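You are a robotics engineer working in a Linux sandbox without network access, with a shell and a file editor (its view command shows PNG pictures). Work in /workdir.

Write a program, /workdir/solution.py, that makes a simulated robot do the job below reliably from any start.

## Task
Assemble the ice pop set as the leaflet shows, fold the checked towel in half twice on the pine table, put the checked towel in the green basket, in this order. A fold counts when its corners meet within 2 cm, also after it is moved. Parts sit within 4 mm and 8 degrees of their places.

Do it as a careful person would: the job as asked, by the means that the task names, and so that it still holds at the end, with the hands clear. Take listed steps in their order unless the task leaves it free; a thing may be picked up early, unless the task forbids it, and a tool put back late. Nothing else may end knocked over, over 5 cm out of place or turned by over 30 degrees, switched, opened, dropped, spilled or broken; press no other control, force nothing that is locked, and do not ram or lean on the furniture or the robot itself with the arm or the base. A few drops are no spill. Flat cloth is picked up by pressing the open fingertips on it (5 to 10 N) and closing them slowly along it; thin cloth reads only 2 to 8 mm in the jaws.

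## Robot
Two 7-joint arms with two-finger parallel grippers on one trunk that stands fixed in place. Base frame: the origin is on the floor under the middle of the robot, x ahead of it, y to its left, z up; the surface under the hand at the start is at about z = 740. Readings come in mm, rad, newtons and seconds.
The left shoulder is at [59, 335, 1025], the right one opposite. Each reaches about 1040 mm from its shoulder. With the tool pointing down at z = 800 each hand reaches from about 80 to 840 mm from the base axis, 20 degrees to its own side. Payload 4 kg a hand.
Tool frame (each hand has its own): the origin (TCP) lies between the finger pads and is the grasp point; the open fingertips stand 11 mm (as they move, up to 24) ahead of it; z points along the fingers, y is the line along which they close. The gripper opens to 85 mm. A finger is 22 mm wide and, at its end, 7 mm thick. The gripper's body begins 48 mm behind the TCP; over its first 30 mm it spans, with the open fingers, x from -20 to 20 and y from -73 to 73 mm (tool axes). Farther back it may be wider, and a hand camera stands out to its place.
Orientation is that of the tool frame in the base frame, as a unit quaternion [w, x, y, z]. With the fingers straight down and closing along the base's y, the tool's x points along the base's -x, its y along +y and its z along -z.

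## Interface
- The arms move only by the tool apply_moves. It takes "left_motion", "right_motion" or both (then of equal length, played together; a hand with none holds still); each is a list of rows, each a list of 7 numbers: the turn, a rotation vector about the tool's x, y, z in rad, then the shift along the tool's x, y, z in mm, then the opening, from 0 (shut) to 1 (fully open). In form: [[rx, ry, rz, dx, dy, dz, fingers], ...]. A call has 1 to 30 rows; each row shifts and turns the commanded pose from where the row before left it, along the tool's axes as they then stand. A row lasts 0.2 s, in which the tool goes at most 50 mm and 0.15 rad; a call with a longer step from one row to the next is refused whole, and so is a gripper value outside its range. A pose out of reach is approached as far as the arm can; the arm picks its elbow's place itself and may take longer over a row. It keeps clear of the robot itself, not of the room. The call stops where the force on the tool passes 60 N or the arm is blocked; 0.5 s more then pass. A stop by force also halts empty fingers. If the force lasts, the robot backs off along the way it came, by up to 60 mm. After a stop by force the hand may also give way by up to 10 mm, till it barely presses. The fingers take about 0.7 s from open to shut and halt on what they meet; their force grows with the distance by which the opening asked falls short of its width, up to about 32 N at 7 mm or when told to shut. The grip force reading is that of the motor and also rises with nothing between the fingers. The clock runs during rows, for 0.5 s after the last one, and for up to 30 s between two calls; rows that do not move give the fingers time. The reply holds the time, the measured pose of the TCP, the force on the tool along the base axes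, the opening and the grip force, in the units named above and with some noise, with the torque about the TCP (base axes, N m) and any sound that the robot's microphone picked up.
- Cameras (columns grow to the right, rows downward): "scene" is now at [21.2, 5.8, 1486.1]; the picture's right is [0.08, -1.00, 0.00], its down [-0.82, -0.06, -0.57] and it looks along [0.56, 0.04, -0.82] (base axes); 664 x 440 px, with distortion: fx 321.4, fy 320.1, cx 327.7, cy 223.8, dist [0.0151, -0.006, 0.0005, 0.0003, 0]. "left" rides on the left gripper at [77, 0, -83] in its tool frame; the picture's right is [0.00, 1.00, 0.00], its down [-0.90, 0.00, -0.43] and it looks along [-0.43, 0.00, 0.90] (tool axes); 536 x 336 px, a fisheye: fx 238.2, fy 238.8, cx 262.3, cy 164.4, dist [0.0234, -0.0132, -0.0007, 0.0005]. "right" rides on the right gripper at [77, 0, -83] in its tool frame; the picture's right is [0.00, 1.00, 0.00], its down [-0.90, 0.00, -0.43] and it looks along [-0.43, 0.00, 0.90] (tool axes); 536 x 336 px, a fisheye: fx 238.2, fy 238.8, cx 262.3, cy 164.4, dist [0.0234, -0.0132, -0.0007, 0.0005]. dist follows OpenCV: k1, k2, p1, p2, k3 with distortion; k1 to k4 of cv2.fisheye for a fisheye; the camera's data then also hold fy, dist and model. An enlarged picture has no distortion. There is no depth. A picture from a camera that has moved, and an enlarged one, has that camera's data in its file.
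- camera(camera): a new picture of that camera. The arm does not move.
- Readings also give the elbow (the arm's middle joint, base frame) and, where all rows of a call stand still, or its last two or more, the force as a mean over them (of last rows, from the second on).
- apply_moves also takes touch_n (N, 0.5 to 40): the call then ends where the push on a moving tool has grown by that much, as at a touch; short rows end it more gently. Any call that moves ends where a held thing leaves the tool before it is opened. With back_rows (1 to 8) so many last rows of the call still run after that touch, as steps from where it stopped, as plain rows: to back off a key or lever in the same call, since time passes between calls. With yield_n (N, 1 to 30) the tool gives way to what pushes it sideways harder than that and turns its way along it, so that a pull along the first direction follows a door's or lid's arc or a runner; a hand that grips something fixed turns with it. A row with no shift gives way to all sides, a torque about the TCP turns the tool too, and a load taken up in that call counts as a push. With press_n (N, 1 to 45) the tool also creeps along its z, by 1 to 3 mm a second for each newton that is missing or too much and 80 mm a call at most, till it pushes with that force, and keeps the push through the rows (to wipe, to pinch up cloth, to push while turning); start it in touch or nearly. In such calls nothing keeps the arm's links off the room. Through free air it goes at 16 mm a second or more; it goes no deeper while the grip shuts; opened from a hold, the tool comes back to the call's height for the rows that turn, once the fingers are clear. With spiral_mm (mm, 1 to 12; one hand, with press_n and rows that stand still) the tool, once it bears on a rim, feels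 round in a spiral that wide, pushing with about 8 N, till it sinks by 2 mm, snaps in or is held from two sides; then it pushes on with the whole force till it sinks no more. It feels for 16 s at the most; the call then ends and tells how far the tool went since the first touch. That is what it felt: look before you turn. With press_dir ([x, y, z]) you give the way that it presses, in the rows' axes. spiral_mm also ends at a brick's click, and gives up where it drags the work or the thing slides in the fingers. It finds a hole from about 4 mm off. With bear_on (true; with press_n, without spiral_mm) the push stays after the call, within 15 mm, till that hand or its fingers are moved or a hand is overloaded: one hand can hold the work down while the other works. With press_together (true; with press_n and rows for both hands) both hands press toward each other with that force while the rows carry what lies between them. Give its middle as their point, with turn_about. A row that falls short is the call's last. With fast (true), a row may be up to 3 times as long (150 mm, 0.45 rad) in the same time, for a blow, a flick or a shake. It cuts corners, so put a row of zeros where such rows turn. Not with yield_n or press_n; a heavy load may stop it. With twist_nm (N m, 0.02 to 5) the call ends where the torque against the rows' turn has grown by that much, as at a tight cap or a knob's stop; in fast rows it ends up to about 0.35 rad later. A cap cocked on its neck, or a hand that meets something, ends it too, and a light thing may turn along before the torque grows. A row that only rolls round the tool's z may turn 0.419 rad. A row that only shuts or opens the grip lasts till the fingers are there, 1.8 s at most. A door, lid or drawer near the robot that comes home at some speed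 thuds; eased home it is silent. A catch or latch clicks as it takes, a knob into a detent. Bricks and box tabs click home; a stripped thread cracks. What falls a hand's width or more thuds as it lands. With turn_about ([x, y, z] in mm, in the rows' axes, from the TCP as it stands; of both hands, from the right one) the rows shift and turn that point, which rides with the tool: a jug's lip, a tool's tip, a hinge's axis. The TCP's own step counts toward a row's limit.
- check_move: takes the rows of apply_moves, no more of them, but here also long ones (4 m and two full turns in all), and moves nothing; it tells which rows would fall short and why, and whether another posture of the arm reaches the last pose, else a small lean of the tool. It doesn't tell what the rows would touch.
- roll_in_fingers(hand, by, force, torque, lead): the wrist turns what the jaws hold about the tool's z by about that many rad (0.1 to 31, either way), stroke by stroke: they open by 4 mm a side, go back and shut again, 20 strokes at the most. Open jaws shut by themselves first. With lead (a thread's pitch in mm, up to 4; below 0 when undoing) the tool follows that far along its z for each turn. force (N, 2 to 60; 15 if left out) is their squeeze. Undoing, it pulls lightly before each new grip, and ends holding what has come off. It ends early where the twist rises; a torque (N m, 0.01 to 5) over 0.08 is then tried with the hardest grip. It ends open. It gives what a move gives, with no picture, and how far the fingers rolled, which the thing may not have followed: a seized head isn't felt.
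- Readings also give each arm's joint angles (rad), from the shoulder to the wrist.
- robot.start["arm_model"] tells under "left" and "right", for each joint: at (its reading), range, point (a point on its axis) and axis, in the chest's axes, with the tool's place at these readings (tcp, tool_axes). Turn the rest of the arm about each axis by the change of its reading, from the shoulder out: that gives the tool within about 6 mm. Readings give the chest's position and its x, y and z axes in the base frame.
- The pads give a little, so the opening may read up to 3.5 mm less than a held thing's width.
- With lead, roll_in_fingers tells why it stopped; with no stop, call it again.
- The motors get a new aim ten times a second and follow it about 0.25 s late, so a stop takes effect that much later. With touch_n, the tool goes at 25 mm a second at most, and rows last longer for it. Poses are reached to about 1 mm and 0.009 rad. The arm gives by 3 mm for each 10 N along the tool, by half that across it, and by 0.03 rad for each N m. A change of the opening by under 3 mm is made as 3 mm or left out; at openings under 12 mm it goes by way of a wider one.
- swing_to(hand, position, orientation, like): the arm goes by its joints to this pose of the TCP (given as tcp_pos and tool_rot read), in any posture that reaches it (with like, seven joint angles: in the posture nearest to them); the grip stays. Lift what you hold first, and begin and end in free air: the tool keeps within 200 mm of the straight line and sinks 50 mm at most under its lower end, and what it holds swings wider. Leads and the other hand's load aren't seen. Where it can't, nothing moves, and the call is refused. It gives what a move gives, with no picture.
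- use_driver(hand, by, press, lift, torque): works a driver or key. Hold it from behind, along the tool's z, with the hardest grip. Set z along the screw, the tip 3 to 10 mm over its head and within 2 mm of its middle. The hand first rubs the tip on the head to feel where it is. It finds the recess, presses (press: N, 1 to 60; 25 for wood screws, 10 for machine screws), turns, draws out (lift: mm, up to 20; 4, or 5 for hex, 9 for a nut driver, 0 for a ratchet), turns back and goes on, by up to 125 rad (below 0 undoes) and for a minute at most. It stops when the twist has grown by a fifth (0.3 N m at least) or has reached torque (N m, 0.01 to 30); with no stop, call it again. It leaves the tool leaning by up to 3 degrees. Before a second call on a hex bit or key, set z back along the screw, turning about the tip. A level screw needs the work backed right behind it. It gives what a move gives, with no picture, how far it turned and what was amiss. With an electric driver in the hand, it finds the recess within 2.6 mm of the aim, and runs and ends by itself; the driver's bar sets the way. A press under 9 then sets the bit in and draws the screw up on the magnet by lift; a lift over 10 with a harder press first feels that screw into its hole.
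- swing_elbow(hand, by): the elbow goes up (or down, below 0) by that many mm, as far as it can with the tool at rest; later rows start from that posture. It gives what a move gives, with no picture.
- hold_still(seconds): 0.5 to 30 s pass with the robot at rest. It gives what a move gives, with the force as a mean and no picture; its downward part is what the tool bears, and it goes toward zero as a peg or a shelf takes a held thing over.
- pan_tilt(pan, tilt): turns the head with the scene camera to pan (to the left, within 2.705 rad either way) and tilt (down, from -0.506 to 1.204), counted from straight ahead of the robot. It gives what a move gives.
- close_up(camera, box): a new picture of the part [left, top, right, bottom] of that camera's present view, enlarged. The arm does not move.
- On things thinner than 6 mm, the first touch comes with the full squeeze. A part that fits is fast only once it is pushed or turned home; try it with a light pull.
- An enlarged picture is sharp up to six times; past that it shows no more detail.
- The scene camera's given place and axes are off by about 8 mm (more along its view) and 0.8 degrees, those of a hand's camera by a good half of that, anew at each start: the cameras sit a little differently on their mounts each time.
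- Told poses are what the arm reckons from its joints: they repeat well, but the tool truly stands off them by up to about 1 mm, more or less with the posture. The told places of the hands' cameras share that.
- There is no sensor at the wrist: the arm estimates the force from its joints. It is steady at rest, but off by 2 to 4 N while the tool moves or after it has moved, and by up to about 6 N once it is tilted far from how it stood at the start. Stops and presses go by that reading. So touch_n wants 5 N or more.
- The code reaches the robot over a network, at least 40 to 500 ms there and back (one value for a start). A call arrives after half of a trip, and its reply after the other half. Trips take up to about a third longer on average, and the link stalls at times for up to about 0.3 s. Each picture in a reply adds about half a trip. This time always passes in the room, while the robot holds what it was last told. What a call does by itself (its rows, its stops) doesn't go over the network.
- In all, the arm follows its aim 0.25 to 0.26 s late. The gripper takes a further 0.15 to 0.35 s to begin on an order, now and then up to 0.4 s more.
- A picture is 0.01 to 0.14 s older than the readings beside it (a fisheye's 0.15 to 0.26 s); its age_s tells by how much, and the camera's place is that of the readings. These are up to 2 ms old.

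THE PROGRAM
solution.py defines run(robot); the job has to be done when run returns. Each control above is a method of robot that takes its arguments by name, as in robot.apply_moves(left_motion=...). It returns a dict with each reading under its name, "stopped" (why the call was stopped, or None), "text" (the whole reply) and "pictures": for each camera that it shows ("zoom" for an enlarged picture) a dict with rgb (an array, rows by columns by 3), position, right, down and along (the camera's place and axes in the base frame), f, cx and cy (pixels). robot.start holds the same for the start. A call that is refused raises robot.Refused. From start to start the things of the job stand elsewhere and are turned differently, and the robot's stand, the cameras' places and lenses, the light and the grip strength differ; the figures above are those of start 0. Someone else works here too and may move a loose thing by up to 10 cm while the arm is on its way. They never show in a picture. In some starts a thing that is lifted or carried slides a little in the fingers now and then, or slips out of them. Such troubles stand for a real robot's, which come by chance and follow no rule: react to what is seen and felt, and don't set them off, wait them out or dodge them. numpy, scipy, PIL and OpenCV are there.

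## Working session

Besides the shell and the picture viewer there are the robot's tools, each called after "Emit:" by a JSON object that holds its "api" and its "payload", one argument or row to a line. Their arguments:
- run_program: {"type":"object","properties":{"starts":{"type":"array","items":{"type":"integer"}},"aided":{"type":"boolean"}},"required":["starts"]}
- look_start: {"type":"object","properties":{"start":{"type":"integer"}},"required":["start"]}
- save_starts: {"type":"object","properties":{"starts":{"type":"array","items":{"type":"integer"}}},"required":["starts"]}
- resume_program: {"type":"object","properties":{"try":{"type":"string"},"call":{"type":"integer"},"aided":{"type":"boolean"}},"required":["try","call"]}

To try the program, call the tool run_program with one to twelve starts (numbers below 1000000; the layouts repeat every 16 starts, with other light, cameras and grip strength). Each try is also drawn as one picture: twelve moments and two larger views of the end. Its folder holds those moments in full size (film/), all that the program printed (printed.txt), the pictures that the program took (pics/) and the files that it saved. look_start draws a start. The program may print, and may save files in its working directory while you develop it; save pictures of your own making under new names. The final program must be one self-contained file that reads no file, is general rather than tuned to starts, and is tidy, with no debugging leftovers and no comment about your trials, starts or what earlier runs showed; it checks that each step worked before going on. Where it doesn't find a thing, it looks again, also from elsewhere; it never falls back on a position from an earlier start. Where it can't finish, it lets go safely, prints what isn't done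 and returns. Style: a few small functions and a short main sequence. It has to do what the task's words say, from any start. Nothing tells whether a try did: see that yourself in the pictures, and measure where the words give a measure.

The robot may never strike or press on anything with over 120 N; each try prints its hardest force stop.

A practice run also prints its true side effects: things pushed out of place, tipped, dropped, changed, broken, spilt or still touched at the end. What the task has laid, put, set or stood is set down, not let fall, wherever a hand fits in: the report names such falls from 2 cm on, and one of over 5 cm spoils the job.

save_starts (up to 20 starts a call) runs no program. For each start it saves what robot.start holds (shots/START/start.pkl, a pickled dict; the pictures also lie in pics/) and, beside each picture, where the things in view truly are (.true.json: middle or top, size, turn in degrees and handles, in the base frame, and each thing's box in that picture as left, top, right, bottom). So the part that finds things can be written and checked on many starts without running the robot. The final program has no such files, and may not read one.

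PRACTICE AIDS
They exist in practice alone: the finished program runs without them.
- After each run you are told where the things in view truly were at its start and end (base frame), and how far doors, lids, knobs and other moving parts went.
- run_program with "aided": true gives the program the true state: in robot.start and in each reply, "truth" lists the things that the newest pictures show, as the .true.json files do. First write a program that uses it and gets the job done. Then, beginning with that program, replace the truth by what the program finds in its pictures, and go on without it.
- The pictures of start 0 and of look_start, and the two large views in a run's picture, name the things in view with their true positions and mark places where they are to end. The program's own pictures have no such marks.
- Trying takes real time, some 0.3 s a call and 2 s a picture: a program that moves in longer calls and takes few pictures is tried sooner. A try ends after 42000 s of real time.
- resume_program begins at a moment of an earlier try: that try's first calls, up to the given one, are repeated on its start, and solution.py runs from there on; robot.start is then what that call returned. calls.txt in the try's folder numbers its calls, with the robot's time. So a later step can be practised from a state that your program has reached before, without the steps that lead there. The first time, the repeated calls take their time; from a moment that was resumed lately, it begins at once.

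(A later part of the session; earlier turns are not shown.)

Emit:
{"api": "run_program", "payload": {
  "starts": [0,1,2,3,4,5,6,7,9,10,11,15],
  "aided": true
}}

```text
start 0: the program ran to its end; ended at 119 s after 62 calls; force stops 0; side effects: none; picture: runs/014_start0/film.png
truly, at the start (base frame, mm): ice pop rack middle [349.0, 328.0, 765.0], turned -87.0 degrees; ice pop mold middle [440.0, 379.0, 790.0], turned 166.0 degrees; red pop stick middle [599.0, 382.0, 784.0], turned -156.0 degrees; ice pop mold middle [541.0, 519.0, 781.0], turned 151.0 degrees; orange pop stick middle [619.0, 504.0, 784.0], turned -91.0 degrees; ice pop mold middle [565.0, 309.0, 790.0], turned -104.0 degrees; green pop stick middle [642.0, 214.0, 784.0], turned 94.0 degrees; ice pop mold middle [572.0, 192.0, 756.0], turned 174.0 degrees; purple pop stick middle [404.0, 508.0, 784.0], turned -136.0 degrees; small yellow funnel middle [485.0, 279.0, 776.0], turned -14.0 degrees; checked towel middle [419.0, -76.0, 741.0], its own corners [[246.0, 158.0, 741.0], [285.0, -331.0, 744.0], [591.0, -312.0, 741.0], [560.0, 180.0, 741.0]], 98% lying open; pine table top [660.0, 555.0, 740.0], turned 90.0 degrees; towel basket top [848.0, 31.0, 744.0], turned -93.0 degrees; blue tub middle [555.0, 596.0, 762.0], turned -90.0 degrees; white clothespin middle [430.0, 595.0, 748.0], turned -87.0 degrees; green clothespin middle [370.0, 595.0, 748.0], turned -95.0 degrees
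truly, at the end (base frame, mm): ice pop rack middle [349.0, 328.0, 765.0], turned -87.0 degrees; ice pop mold middle [440.0, 379.0, 790.0], turned 166.0 degrees; red pop stick middle [599.0, 382.0, 784.0], turned -156.0 degrees; ice pop mold middle [541.0, 519.0, 781.0], turned 151.0 degrees; orange pop stick middle [619.0, 504.0, 784.0], turned -91.0 degrees; ice pop mold middle [565.0, 309.0, 790.0], turned -104.0 degrees; green pop stick middle [729.0, 223.0, 763.0], turned 93.0 degrees; ice pop mold middle [613.0, 194.0, 756.0], turned 5.0 degrees; purple pop stick middle [404.0, 508.0, 784.0], turned -136.0 degrees; small yellow funnel middle [485.0, 279.0, 776.0], turned -14.0 degrees; checked towel middle [858.0, 30.0, 747.0], its own corners [[802.0, 142.0, 746.0], [803.0, 178.0, 745.0], [795.0, 175.0, 745.0], [807.0, 135.0, 745.0]], 29% lying open; pine table top [660.0, 555.0, 740.0], turned 90.0 degrees; towel basket top [848.0, 31.0, 744.0], turned -93.0 degrees; green clothespin middle [370.0, 595.0, 748.0], turned -95.0 degrees; white clothespin middle [430.0, 595.0, 748.0], turned -87.0 degrees; red clothespin middle [310.0, 595.0, 748.0], turned -84.0 degrees

start 1: the program ran to its end; ended at 128 s after 63 calls; force stops 0; side effects: dish towel is still touched; picture: runs/014_start1/film.png
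truly, at the start (base frame, mm): ice pop rack middle [307.0, 303.0, 765.0], turned -87.0 degrees; ice pop mold middle [440.0, 407.0, 780.0], turned -75.0 degrees; red pop stick middle [627.0, 205.0, 784.0], turned 101.0 degrees; ice pop mold middle [498.0, 361.0, 790.0], turned 28.0 degrees; orange pop stick middle [438.0, 292.0, 769.0], turned -46.0 degrees; ice pop mold middle [558.0, 265.0, 790.0], turned -58.0 degrees; green pop stick middle [640.0, 114.0, 784.0], turned 66.0 degrees; ice pop mold middle [378.0, 116.0, 780.0], turned 138.0 degrees; purple pop stick middle [600.0, 392.0, 784.0], turned 140.0 degrees; small yellow funnel middle [550.0, 136.0, 772.0], turned 109.0 degrees; checked towel middle [417.0, -188.0, 741.0], its own corners [[248.0, 49.0, 741.0], [278.0, -440.0, 744.0], [585.0, -427.0, 741.0], [563.0, 65.0, 741.0]], 98% lying open; pine table top [660.0, 455.0, 740.0], turned 90.0 degrees; towel basket top [812.0, -161.0, 744.0], turned -98.0 degrees; drying board middle [500.0, 270.0, 771.0], turned -90.0 degrees; white clothespin middle [430.0, 495.0, 748.0], turned -87.0 degrees; blue tub middle [555.0, 495.0, 762.0], turned -90.0 degrees
truly, at the end (base frame, mm): ice pop rack middle [307.0, 303.0, 765.0], turned -87.0 degrees; ice pop mold middle [440.0, 407.0, 780.0], turned -75.0 degrees; red pop stick middle [627.0, 205.0, 784.0], turned 101.0 degrees; ice pop mold middle [498.0, 361.0, 790.0], turned 28.0 degrees; orange pop stick middle [438.0, 292.0, 769.0], turned -46.0 degrees; ice pop mold middle [558.0, 265.0, 790.0], turned -58.0 degrees; green pop stick middle [640.0, 114.0, 784.0], turned 66.0 degrees; ice pop mold middle [378.0, 116.0, 780.0], turned 138.0 degrees; purple pop stick middle [600.0, 392.0, 784.0],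 turned 140.0 degrees; small yellow funnel middle [550.0, 136.0, 772.0], turned 109.0 degrees; checked towel middle [550.0, -493.0, 879.0], its own corners [[512.0, -511.0, 762.0], [492.0, -516.0, 751.0], [483.0, -512.0, 758.0], [511.0, -514.0, 765.0]], 6% lying open; pine table top [660.0, 455.0, 740.0], turned 90.0 degrees; towel basket top [812.0, -161.0, 744.0], turned -98.0 degrees; green clothespin middle [370.0, 495.0, 748.0], turned -95.0 degrees; white clothespin middle [430.0, 495.0, 748.0], turned -87.0 degrees; red clothespin middle [310.0, 495.0, 748.0], turned -84.0 degrees

start 2: the program ran to its end; ended at 109 s after 55 calls; force stops 0; side effects: dish towel is still touched; picture: runs/014_start2/film.png
truly, at the start (base frame, mm): ice pop rack middle [406.0, 126.0, 765.0], turned -92.0 degrees; ice pop mold middle [750.0, 244.0, 780.0], turned 81.0 degrees; red pop stick middle [552.0, 25.0, 784.0], turned -161.0 degrees; ice pop mold middle [781.0, 120.0, 780.0], turned -37.0 degrees; orange pop stick middle [730.0, 179.0, 784.0], turned 86.0 degrees; ice pop mold middle [572.0, 168.0, 790.0], turned -124.0 degrees; green pop stick middle [605.0, 90.0, 769.0], turned -130.0 degrees; ice pop mold middle [719.0, -17.0, 780.0], turned -30.0 degrees; purple pop stick middle [592.0, 237.0, 769.0], turned 83.0 degrees; small yellow funnel middle [501.0, 329.0, 766.0], turned -177.0 degrees; checked towel middle [524.0, -266.0, 741.0], its own corners [[373.0, -18.0, 741.0], [367.0, -508.0, 744.0], [674.0, -517.0, 741.0], [688.0, -24.0, 741.0]], 99% lying open; pine table top [760.0, 355.0, 740.0], turned 90.0 degrees; towel basket top [948.0, -230.0, 744.0], turned -115.0 degrees; drying board middle [600.0, 170.0, 771.0],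 turned -90.0 degrees; white clothespin middle [530.0, 395.0, 748.0], turned -87.0 degrees; green clothespin middle [470.0, 395.0, 748.0], turned -95.0 degrees
truly, at the end (base frame, mm): ice pop rack middle [406.0, 126.0, 765.0], turned -92.0 degrees; ice pop mold middle [750.0, 244.0, 780.0], turned 81.0 degrees; red pop stick middle [552.0, 25.0, 784.0], turned -161.0 degrees; ice pop mold middle [781.0, 120.0, 780.0], turned -37.0 degrees; orange pop stick middle [730.0, 179.0, 784.0], turned 86.0 degrees; ice pop mold middle [572.0, 168.0, 790.0], turned -124.0 degrees; green pop stick middle [605.0, 90.0, 769.0], turned -130.0 degrees; ice pop mold middle [719.0, -17.0, 780.0], turned -30.0 degrees; purple pop stick middle [592.0, 237.0, 769.0], turned 83.0 degrees; small yellow funnel middle [501.0, 329.0, 766.0], turned -177.0 degrees; checked towel middle [471.0, -491.0, 743.0], its own corners [[401.0, -391.0, 743.0], [395.0, -361.0, 741.0], [400.0, -358.0, 750.0], [403.0, -393.0, 741.0]], 28% lying open; pine table top [760.0, 355.0, 740.0], turned 90.0 degrees; towel basket top [948.0, -230.0, 744.0], turned -115.0 degrees; red clothespin middle [410.0, 395.0, 748.0], turned -84.0 degrees; green clothespin middle [470.0, 395.0, 748.0], turned -95.0 degrees; white clothespin middle [530.0, 395.0, 748.0], turned -87.0 degrees
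EXC

start 3: the program ran to its end; ended at 100 s after 46 calls; force stops 0; side effects: none; picture: runs/014_start3/film.png
truly, at the start (base frame, mm): ice pop rack middle [264.0, 204.0, 765.0], turned -91.0 degrees; ice pop mold middle [610.0, 233.0, 780.0], turned -69.0 degrees; red pop stick middle [386.0, 233.0, 769.0], turned -73.0 degrees; ice pop mold middle [460.0, 287.0, 790.0], turned 135.0 degrees; orange pop stick middle [584.0, 325.0, 784.0], turned 105.0 degrees; ice pop mold middle [378.0, 27.0, 780.0], turned 172.0 degrees; green pop stick middle [498.0, 216.0, 769.0], turned -83.0 degrees; ice pop mold middle [356.0, 365.0, 780.0], turned 13.0 degrees; purple pop stick middle [578.0, 137.0, 784.0], turned 82.0 degrees; small yellow funnel middle [371.0, 303.0, 776.0], turned -7.0 degrees; checked towel middle [376.0, -237.0, 741.0], its own corners [[225.0, 11.0, 741.0], [219.0, -479.0, 744.0], [526.0, -488.0, 741.0], [540.0, 5.0, 741.0]], 98% lying open; pine table top [610.0, 405.0, 740.0], turned 90.0 degrees; towel basket top [719.0, -198.0, 744.0], turned -92.0 degrees; drying board middle [450.0, 220.0, 771.0], turned -90.0 degrees; blue tub middle [505.0, 445.0, 762.0], turned -90.0 degrees; green basket middle [719.0, -198.0, 765.0], turned -92.0 degrees
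truly, at the end (base frame, mm): ice pop rack middle [264.0, 204.0, 765.0], turned -91.0 degrees; ice pop mold middle [610.0, 233.0, 780.0], turned -69.0 degrees; red pop stick middle [386.0, 233.0, 769.0], turned -73.0 degrees; ice pop mold middle [460.0, 287.0, 790.0], turned 135.0 degrees; orange pop stick middle [584.0, 325.0, 784.0], turned 105.0 degrees; ice pop mold middle [434.0, 67.0, 761.0], turned -12.0 degrees; green pop stick middle [498.0, 216.0, 769.0], turned -83.0 degrees; ice pop mold middle [356.0, 365.0, 780.0], turned 13.0 degrees; purple pop stick middle [578.0, 137.0, 784.0], turned 82.0 degrees; small yellow funnel middle [371.0, 303.0, 776.0], turned -7.0 degrees; checked towel middle [432.0, -442.0, 741.0], its own corners [[366.0, -333.0, 743.0], [359.0, -310.0, 741.0], [365.0, -313.0, 751.0], [368.0, -336.0, 741.0]], 27% lying open; pine table top [610.0, 405.0, 740.0], turned 90.0 degrees; towel basket top [719.0, -198.0, 744.0], turned -92.0 degrees; white clothespin middle [380.0, 445.0, 748.0], turned -87.0 degrees; green clothespin middle [320.0, 445.0, 748.0], turned -95.0 degrees; blue tub middle [505.0, 445.0, 762.0], turned -90.0 degrees
EXC

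start 4: the program ran to its end; ended at 142 s after 61 calls; force stops 0; side effects: none; picture: runs/014_start4/film.png
truly, at the start (base frame, mm): ice pop rack middle [359.0, 257.0, 765.0], turned -74.0 degrees; ice pop mold middle [476.0, 132.0, 790.0], turned 108.0 degrees; red pop stick middle [622.0, 189.0, 798.0], turned -90.0 degrees; ice pop mold middle [545.0, 140.0, 790.0], turned -105.0 degrees; orange pop stick middle [622.0, 313.0, 798.0], turned -90.0 degrees; ice pop mold middle [459.0, 251.0, 790.0], turned 4.0 degrees; green pop stick middle [684.0, 250.0, 784.0], turned -167.0 degrees; ice pop mold middle [651.0, 34.0, 780.0], turned -34.0 degrees; purple pop stick middle [694.0, 158.0, 784.0], turned 6.0 degrees; small yellow funnel middle [489.0, 313.0, 776.0], turned -21.0 degrees; checked towel middle [489.0, -232.0, 741.0], its own corners [[343.0, 19.0, 741.0], [327.0, -471.0, 744.0], [634.0, -486.0, 741.0], [657.0, 7.0, 741.0]], 97% lying open; pine table top [710.0, 405.0, 740.0], turned 90.0 degrees; towel basket top [849.0, -189.0, 744.0], turned -69.0 degrees; drying board middle [550.0, 220.0, 771.0], turned -90.0 degrees; white clothespin middle [480.0, 445.0, 748.0], turned -87.0 degrees; green clothespin middle [420.0, 445.0, 748.0], turned -95.0 degrees
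truly, at the end (base frame, mm): ice pop rack middle [359.0, 257.0, 765.0], turned -74.0 degrees; ice pop mold middle [476.0, 132.0, 790.0], turned 108.0 degrees; red pop stick middle [622.0, 189.0, 798.0], turned -90.0 degrees; ice pop mold middle [545.0, 140.0, 790.0], turned -105.0 degrees; orange pop stick middle [622.0, 313.0, 798.0], turned -90.0 degrees; ice pop mold middle [459.0, 251.0, 790.0], turned 4.0 degrees; green pop stick middle [684.0, 250.0, 784.0], turned -167.0 degrees; ice pop mold middle [651.0, 34.0, 780.0], turned -34.0 degrees; purple pop stick middle [694.0, 158.0, 784.0], turned 6.0 degrees; small yellow funnel middle [489.0, 313.0, 776.0], turned -21.0 degrees; checked towel middle [850.0, -190.0, 751.0], its own corners [[750.0, -119.0, 745.0], [734.0, -83.0, 745.0], [729.0, -87.0, 745.0], [805.0, -142.0, 745.0]], 28% lying open; pine table top [710.0, 405.0, 740.0], turned 90.0 degrees; towel basket top [849.0, -189.0, 744.0], turned -69.0 degrees; red clothespin middle [360.0, 445.0, 748.0], turned -84.0 degrees; green clothespin middle [420.0, 445.0, 748.0], turned -95.0 degrees; white clothespin middle [480.0, 445.0, 748.0], turned -87.0 degrees

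start 5: the program ran to its end; ended at 124 s after 61 calls; force stops 0; side effects: none; picture: runs/014_start5/film.png
truly, at the start (base frame, mm): ice pop rack middle [314.0, 304.0, 765.0], turned -96.0 degrees; ice pop mold middle [686.0, 149.0, 780.0], turned 141.0 degrees; red pop stick middle [547.0, 361.0, 769.0], turned -20.0 degrees; ice pop mold middle [677.0, 417.0, 780.0], turned 156.0 degrees; orange pop stick middle [432.0, 294.0, 769.0], turned -25.0 degrees; ice pop mold middle [446.0, 413.0, 780.0], turned -53.0 degrees; green pop stick middle [400.0, 118.0, 784.0], turned -79.0 degrees; ice pop mold middle [670.0, 266.0, 780.0], turned -139.0 degrees; purple pop stick middle [477.0, 220.0, 769.0], turned 120.0 degrees; small yellow funnel middle [473.0, 130.0, 771.0], turned 45.0 degrees; checked towel middle [426.0, -206.0, 741.0], its own corners [[262.0, 34.0, 741.0], [282.0, -455.0, 744.0], [589.0, -449.0, 741.0], [577.0, 44.0, 741.0]], 98% lying open; pine table top [660.0, 455.0, 740.0], turned 90.0 degrees; towel basket top [766.0, -121.0, 744.0], turned -94.0 degrees; drying board middle [500.0, 270.0, 771.0], turned -90.0 degrees; white clothespin middle [430.0, 495.0, 748.0], turned -87.0 degrees; green clothespin middle [370.0, 495.0, 748.0], turned -95.0 degrees
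truly, at the end (base frame, mm): ice pop rack middle [314.0, 304.0, 765.0], turned -96.0 degrees; ice pop mold middle [686.0, 149.0, 780.0], turned 141.0 degrees; red pop stick middle [547.0, 361.0, 769.0], turned -20.0 degrees; ice pop mold middle [677.0, 417.0, 780.0], turned 156.0 degrees; orange pop stick middle [432.0, 294.0, 769.0], turned -25.0 degrees; ice pop mold middle [446.0, 413.0, 780.0], turned -53.0 degrees; green pop stick middle [400.0, 118.0, 784.0], turned -79.0 degrees; ice pop mold middle [670.0, 266.0, 780.0], turned -139.0 degrees; purple pop stick middle [477.0, 220.0, 769.0], turned 120.0 degrees; small yellow funnel middle [473.0, 130.0, 771.0], turned 45.0 degrees; checked towel middle [767.0, -126.0, 749.0], its own corners [[695.0, -5.0, 745.0], [695.0, -1.0, 746.0], [691.0, -5.0, 748.0], [716.0, -8.0, 745.0]], 25% lying open; pine table top [660.0, 455.0, 740.0], turned 90.0 degrees; towel basket top [766.0, -121.0, 744.0], turned -94.0 degrees; drying board middle [500.0, 270.0, 771.0], turned -90.0 degrees; white clothespin middle [430.0, 495.0, 748.0], turned -87.0 degrees; green clothespin middle [370.0, 495.0, 748.0], turned -95.0 degrees

start 6: the program ran to its end; ended at 120 s after 62 calls; force stops 0; side effects: none; picture: runs/014_start6/film.png
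truly, at the start (base frame, mm): ice pop rack middle [307.0, 282.0, 765.0], turned -89.0 degrees; ice pop mold middle [660.0, 431.0, 780.0], turned 47.0 degrees; red pop stick middle [400.0, 205.0, 784.0], turned 105.0 degrees; ice pop mold middle [637.0, 369.0, 780.0], turned 91.0 degrees; orange pop stick middle [541.0, 379.0, 769.0], turned -38.0 degrees; ice pop mold middle [423.0, 451.0, 790.0], turned 40.0 degrees; green pop stick middle [640.0, 244.0, 784.0], turned 37.0 degrees; ice pop mold middle [505.0, 160.0, 780.0], turned -37.0 degrees; purple pop stick middle [534.0, 296.0, 769.0], turned 155.0 degrees; small yellow funnel middle [441.0, 347.0, 776.0], turned 0.0 degrees; checked towel middle [437.0, -145.0, 741.0], its own corners [[284.0, 102.0, 741.0], [281.0, -388.0, 744.0], [588.0, -395.0, 741.0], [599.0, 98.0, 741.0]], 98% lying open; pine table top [660.0, 505.0, 740.0], turned 90.0 degrees; towel basket top [767.0, -122.0, 744.0], turned -98.0 degrees; drying board middle [498.0, 332.0, 771.0], turned -90.0 degrees; green basket middle [767.0, -122.0, 765.0], turned -98.0 degrees; white clothespin middle [430.0, 545.0, 748.0], turned -87.0 degrees
truly, at the end (base frame, mm): ice pop rack middle [307.0, 282.0, 765.0], turned -89.0 degrees; ice pop mold middle [660.0, 431.0, 780.0], turned 47.0 degrees; red pop stick middle [400.0, 205.0, 784.0], turned 105.0 degrees; ice pop mold middle [637.0, 369.0, 780.0], turned 91.0 degrees; orange pop stick middle [541.0, 379.0, 769.0], turned -38.0 degrees; ice pop mold middle [423.0, 451.0, 790.0], turned 40.0 degrees; green pop stick middle [640.0, 244.0, 784.0], turned 37.0 degrees; ice pop mold middle [505.0, 160.0, 780.0], turned -37.0 degrees; purple pop stick middle [534.0, 296.0, 769.0],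 turned 155.0 degrees; small yellow funnel middle [441.0, 347.0, 776.0], turned 0.0 degrees; checked towel middle [769.0, -130.0, 749.0], its own corners [[714.0, -29.0, 745.0], [712.0, 23.0, 745.0], [714.0, 18.0, 756.0], [749.0, -43.0, 745.0]], 28% lying open; pine table top [660.0, 505.0, 740.0], turned 90.0 degrees; towel basket top [767.0, -122.0, 744.0], turned -98.0 degrees; green clothespin middle [370.0, 545.0, 748.0], turned -95.0 degrees; white clothespin middle [430.0, 545.0, 748.0], turned -87.0 degrees; red clothespin middle [310.0, 545.0, 748.0], turned -84.0 degrees

start 7: the program ran to its end; ended at 125 s after 63 calls; force stops 0; side effects: none; picture: runs/014_start7/film.png
truly, at the start (base frame, mm): ice pop rack middle [326.0, 301.0, 765.0], turned -89.0 degrees; ice pop mold middle [448.0, 324.0, 790.0], turned 123.0 degrees; red pop stick middle [516.0, 288.0, 769.0], turned 1.0 degrees; ice pop mold middle [714.0, 410.0, 780.0], turned 112.0 degrees; orange pop stick middle [376.0, 406.0, 763.0], turned -118.0 degrees; ice pop mold middle [594.0, 150.0, 780.0], turned 157.0 degrees; green pop stick middle [543.0, 382.0, 769.0], turned -25.0 degrees; ice pop mold middle [423.0, 149.0, 780.0], turned -29.0 degrees; purple pop stick middle [636.0, 234.0, 784.0], turned -21.0 degrees; small yellow funnel middle [439.0, 231.0, 776.0], turned 69.0 degrees; checked towel middle [434.0, -133.0, 741.0], its own corners [[278.0, 112.0, 741.0], [282.0, -378.0, 744.0], [589.0, -381.0, 741.0], [593.0, 112.0, 741.0]], 98% lying open; pine table top [660.0, 505.0, 740.0], turned 90.0 degrees; towel basket top [817.0, -65.0, 744.0], turned -107.0 degrees; drying board middle [500.0, 320.0, 771.0], turned -90.0 degrees; white clothespin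 middle [430.0, 545.0, 748.0], turned -87.0 degrees; green clothespin middle [370.0, 545.0, 748.0], turned -95.0 degrees
truly, at the end (base frame, mm): ice pop rack middle [326.0, 301.0, 765.0], turned -89.0 degrees; ice pop mold middle [448.0, 324.0, 790.0], turned 123.0 degrees; red pop stick middle [516.0, 288.0, 769.0], turned 1.0 degrees; ice pop mold middle [714.0, 410.0, 780.0], turned 112.0 degrees; orange pop stick middle [376.0, 406.0, 763.0], turned -118.0 degrees; ice pop mold middle [594.0, 150.0, 780.0], turned 157.0 degrees; green pop stick middle [543.0, 382.0, 769.0], turned -25.0 degrees; ice pop mold middle [423.0, 149.0, 780.0], turned -29.0 degrees; purple pop stick middle [636.0, 234.0, 784.0], turned -21.0 degrees; small yellow funnel middle [439.0, 231.0, 776.0], turned 69.0 degrees; checked towel middle [814.0, -72.0, 748.0], its own corners [[767.0, 27.0, 746.0], [778.0, 92.0, 745.0], [777.0, 90.0, 753.0], [774.0, 23.0, 745.0]], 30% lying open; pine table top [660.0, 505.0, 740.0], turned 90.0 degrees; towel basket top [817.0, -65.0, 744.0], turned -107.0 degrees; green clothespin middle [370.0, 545.0, 748.0], turned -95.0 degrees; white clothespin middle [430.0, 545.0, 748.0], turned -87.0 degrees; red clothespin middle [310.0, 545.0, 748.0], turned -84.0 degrees

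start 9: the program ran to its end; ended at 119 s after 62 calls; force stops 0; side effects: none; picture: runs/014_start9/film.png
truly, at the start (base frame, mm): ice pop rack middle [297.0, 289.0, 765.0], turned -93.0 degrees; ice pop mold middle [418.0, 171.0, 790.0], turned 134.0 degrees; red pop stick middle [632.0, 144.0, 784.0], turned -145.0 degrees; ice pop mold middle [392.0, 111.0, 780.0], turned -79.0 degrees; orange pop stick middle [709.0, 358.0, 763.0], turned 111.0 degrees; ice pop mold middle [420.0, 368.0, 790.0], turned 171.0 degrees; green pop stick middle [509.0, 204.0, 769.0], turned 36.0 degrees; ice pop mold middle [648.0, 231.0, 780.0], turned 115.0 degrees; purple pop stick middle [599.0, 355.0, 763.0], turned 109.0 degrees; small yellow funnel middle [412.0, 257.0, 776.0], turned 52.0 degrees; checked towel middle [429.0, -188.0, 741.0], its own corners [[254.0, 44.0, 741.0], [297.0, -444.0, 744.0], [603.0, -423.0, 741.0], [568.0, 69.0, 741.0]], 98% lying open; pine table top [660.0, 455.0, 740.0], turned 90.0 degrees; towel basket top [768.0, -128.0, 744.0], turned -71.0 degrees; blue tub middle [555.0, 495.0, 762.0], turned -90.0 degrees; drying board middle [493.0, 280.0, 771.0], turned -89.0 degrees; white clothespin middle [430.0, 495.0, 748.0], turned -87.0 degrees
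truly, at the end (base frame, mm): ice pop rack middle [297.0, 289.0, 765.0], turned -93.0 degrees; ice pop mold middle [418.0, 171.0, 790.0], turned 134.0 degrees; red pop stick middle [632.0, 144.0, 784.0], turned -145.0 degrees; ice pop mold middle [392.0, 111.0, 780.0], turned -79.0 degrees; orange pop stick middle [709.0, 358.0, 763.0], turned 111.0 degrees; ice pop mold middle [420.0, 368.0, 790.0], turned 171.0 degrees; green pop stick middle [509.0, 204.0, 769.0], turned 36.0 degrees; ice pop mold middle [648.0, 231.0, 780.0], turned 115.0 degrees; purple pop stick middle [599.0, 355.0, 763.0], turned 109.0 degrees; small yellow funnel middle [412.0, 257.0, 776.0], turned 52.0 degrees; checked towel middle [772.0, -128.0, 747.0], its own corners [[680.0, -55.0, 745.0], [649.0, -21.0, 745.0], [649.0, -24.0, 746.0], [680.0, -62.0, 745.0]], 30% lying open; pine table top [660.0, 455.0, 740.0], turned 90.0 degrees; towel basket top [768.0, -128.0, 744.0], turned -71.0 degrees; green clothespin middle [370.0, 495.0, 748.0], turned -95.0 degrees; white clothespin middle [430.0, 495.0, 748.0], turned -87.0 degrees; red clothespin middle [310.0, 495.0, 748.0], turned -84.0 degrees

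start 10: the program ran to its end; ended at 115 s after 60 calls; force stops 0; side effects: dish towel is still touched; picture: runs/014_start10/film.png
truly, at the start (base frame, mm): ice pop rack middle [363.0, 212.0, 765.0], turned -85.0 degrees; ice pop mold middle [482.0, 318.0, 790.0], turned -55.0 degrees; red pop stick middle [651.0, 99.0, 784.0], turned -171.0 degrees; ice pop mold middle [613.0, 37.0, 780.0], turned -177.0 degrees; orange pop stick middle [668.0, 353.0, 784.0], turned 172.0 degrees; ice pop mold middle [531.0, 64.0, 780.0], turned 122.0 degrees; green pop stick middle [461.0, 90.0, 784.0], turned -20.0 degrees; ice pop mold middle [473.0, 259.0, 790.0], turned -159.0 degrees; purple pop stick middle [687.0, 185.0, 784.0], turned 173.0 degrees; small yellow funnel middle [572.0, 160.0, 776.0], turned 64.0 degrees; checked towel middle [475.0, -230.0, 741.0], its own corners [[341.0, 28.0, 741.0], [302.0, -461.0, 745.0], [608.0, -490.0, 741.0], [655.0, 0.0, 741.0]], 98% lying open; pine table top [710.0, 405.0, 740.0], turned 90.0 degrees; towel basket top [804.0, -199.0, 744.0], turned -85.0 degrees; drying board middle [550.0, 220.0, 771.0], turned -90.0 degrees; blue tub middle [605.0, 445.0, 762.0], turned -90.0 degrees; white clothespin middle [480.0, 445.0, 748.0], turned -87.0 degrees
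truly, at the end (base frame, mm): ice pop rack middle [363.0, 212.0, 765.0], turned -85.0 degrees; ice pop mold middle [482.0, 318.0, 790.0], turned -55.0 degrees; red pop stick middle [651.0, 99.0, 784.0], turned -171.0 degrees; ice pop mold middle [613.0, 37.0, 780.0], turned -177.0 degrees; orange pop stick middle [668.0, 353.0, 784.0], turned 172.0 degrees; ice pop mold middle [531.0, 64.0, 780.0], turned 122.0 degrees; green pop stick middle [461.0, 90.0, 784.0], turned -20.0 degrees; ice pop mold middle [473.0, 259.0, 790.0], turned -159.0 degrees; purple pop stick middle [687.0, 185.0, 784.0], turned 173.0 degrees; small yellow funnel middle [572.0, 160.0, 776.0], turned 64.0 degrees; checked towel middle [552.0, -496.0, 878.0], its own corners [[497.0, -510.0, 761.0], [484.0, -509.0, 753.0], [474.0, -507.0, 761.0], [506.0, -521.0, 762.0]], 6% lying open; pine table top [710.0, 405.0, 740.0], turned 90.0 degrees; towel basket top [804.0, -199.0, 744.0], turned -85.0 degrees; red clothespin middle [360.0, 445.0, 748.0], turned -84.0 degrees; green clothespin middle [420.0, 445.0, 748.0], turned -95.0 degrees; white clothespin middle [480.0, 445.0, 748.0], turned -87.0 degrees

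start 11: the program ran to its end; ended at 134 s after 62 calls; force stops 0; side effects: none; picture: runs/014_start11/film.png
truly, at the start (base frame, mm): ice pop rack middle [276.0, 319.0, 765.0], turned -93.0 degrees; ice pop mold middle [463.0, 409.0, 790.0], turned -123.0 degrees; red pop stick middle [587.0, 152.0, 784.0], turned 134.0 degrees; ice pop mold middle [386.0, 354.0, 790.0], turned 23.0 degrees; orange pop stick middle [389.0, 417.0, 769.0], turned 170.0 degrees; ice pop mold middle [602.0, 317.0, 780.0], turned -52.0 degrees; green pop stick middle [547.0, 243.0, 759.0], turned 85.0 degrees; ice pop mold middle [466.0, 174.0, 780.0], turned -126.0 degrees; purple pop stick middle [565.0, 393.0, 784.0], turned -128.0 degrees; small yellow funnel middle [382.0, 258.0, 776.0], turned -90.0 degrees; checked towel middle [381.0, -118.0, 741.0], its own corners [[220.0, 124.0, 741.0], [234.0, -366.0, 745.0], [541.0, -363.0, 741.0], [534.0, 131.0, 741.0]], 98% lying open; pine table top [610.0, 505.0, 740.0], turned 90.0 degrees; towel basket top [709.0, -132.0, 744.0], turned -81.0 degrees; blue tub middle [505.0, 545.0, 762.0], turned -90.0 degrees; white clothespin middle [380.0, 545.0, 748.0], turned -87.0 degrees; green clothespin middle [320.0, 545.0, 748.0], turned -95.0 degrees
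truly, at the end (base frame, mm): ice pop rack middle [276.0, 319.0, 765.0], turned -93.0 degrees; ice pop mold middle [463.0, 409.0, 790.0], turned -123.0 degrees; red pop stick middle [587.0, 152.0, 784.0], turned 134.0 degrees; ice pop mold middle [386.0, 354.0, 790.0], turned 23.0 degrees; orange pop stick middle [389.0, 417.0, 769.0], turned 170.0 degrees; ice pop mold middle [602.0, 317.0, 780.0], turned -52.0 degrees; green pop stick middle [547.0, 243.0, 759.0], turned 85.0 degrees; ice pop mold middle [466.0, 174.0, 780.0], turned -126.0 degrees; purple pop stick middle [565.0, 393.0, 784.0], turned -128.0 degrees; small yellow funnel middle [382.0, 258.0, 776.0], turned -90.0 degrees; checked towel middle [714.0, -138.0, 750.0], its own corners [[626.0, -49.0, 745.0], [625.0, -4.0, 745.0], [598.0, -30.0, 745.0], [628.0, -82.0, 745.0]], 29% lying open; pine table top [610.0, 505.0, 740.0], turned 90.0 degrees; towel basket top [709.0, -132.0, 744.0], turned -81.0 degrees; white clothespin middle [380.0, 545.0, 748.0], turned -87.0 degrees; green clothespin middle [320.0, 545.0, 748.0], turned -95.0 degrees; blue tub middle [505.0, 545.0, 762.0], turned -90.0 degrees

start 15: the program ran to its end; ended at 141 s after 64 calls; force stops 0; side effects: none; picture: runs/014_start15/film.png
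truly, at the start (base frame, mm): ice pop rack middle [414.0, 252.0, 765.0], turned -112.0 degrees; ice pop mold middle [690.0, 59.0, 780.0], turned 100.0 degrees; red pop stick middle [538.0, 172.0, 769.0], turned 100.0 degrees; ice pop mold middle [745.0, 178.0, 780.0], turned -146.0 degrees; orange pop stick middle [656.0, 140.0, 769.0], turned 176.0 degrees; ice pop mold middle [599.0, 159.0, 790.0], turned -134.0 degrees; green pop stick middle [586.0, 84.0, 784.0], turned -149.0 degrees; ice pop mold middle [467.0, 67.0, 780.0], turned -4.0 degrees; purple pop stick middle [736.0, 350.0, 784.0], turned 109.0 degrees; small yellow funnel middle [540.0, 291.0, 776.0], turned -47.0 degrees; checked towel middle [511.0, -223.0, 741.0], its own corners [[355.0, 22.0, 741.0], [359.0, -468.0, 744.0], [666.0, -470.0, 741.0], [669.0, 23.0, 741.0]], 96% lying open; pine table top [760.0, 405.0, 740.0], turned 90.0 degrees; towel basket top [930.0, -151.0, 744.0], turned -67.0 degrees; drying board middle [600.0, 220.0, 771.0], turned -90.0 degrees; green clothespin middle [470.0, 445.0, 748.0], turned -95.0 degrees; white clothespin middle [530.0, 445.0, 748.0], turned -87.0 degrees
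truly, at the end (base frame, mm): ice pop rack middle [414.0, 252.0, 765.0], turned -112.0 degrees; ice pop mold middle [690.0, 59.0, 780.0], turned 100.0 degrees; red pop stick middle [538.0, 172.0, 769.0], turned 100.0 degrees; ice pop mold middle [745.0, 178.0, 780.0], turned -146.0 degrees; orange pop stick middle [656.0, 140.0, 769.0], turned 176.0 degrees; ice pop mold middle [599.0, 159.0, 790.0], turned -134.0 degrees; green pop stick middle [586.0, 84.0, 784.0], turned -149.0 degrees; ice pop mold middle [467.0, 67.0, 780.0], turned -4.0 degrees; purple pop stick middle [736.0, 350.0, 784.0], turned 109.0 degrees; small yellow funnel middle [540.0, 291.0, 776.0], turned -47.0 degrees; checked towel middle [935.0, -158.0, 748.0], its own corners [[840.0, -98.0, 746.0], [806.0, -55.0, 745.0], [806.0, -58.0, 754.0], [840.0, -102.0, 745.0]], 30% lying open; pine table top [760.0, 405.0, 740.0], turned 90.0 degrees; towel basket top [930.0, -151.0, 744.0], turned -67.0 degrees; red clothespin middle [410.0, 445.0, 748.0], turned -84.0 degrees; green clothespin middle [470.0, 445.0, 748.0], turned -95.0 degrees; white clothespin middle [530.0, 445.0, 748.0], turned -87.0 degrees
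```

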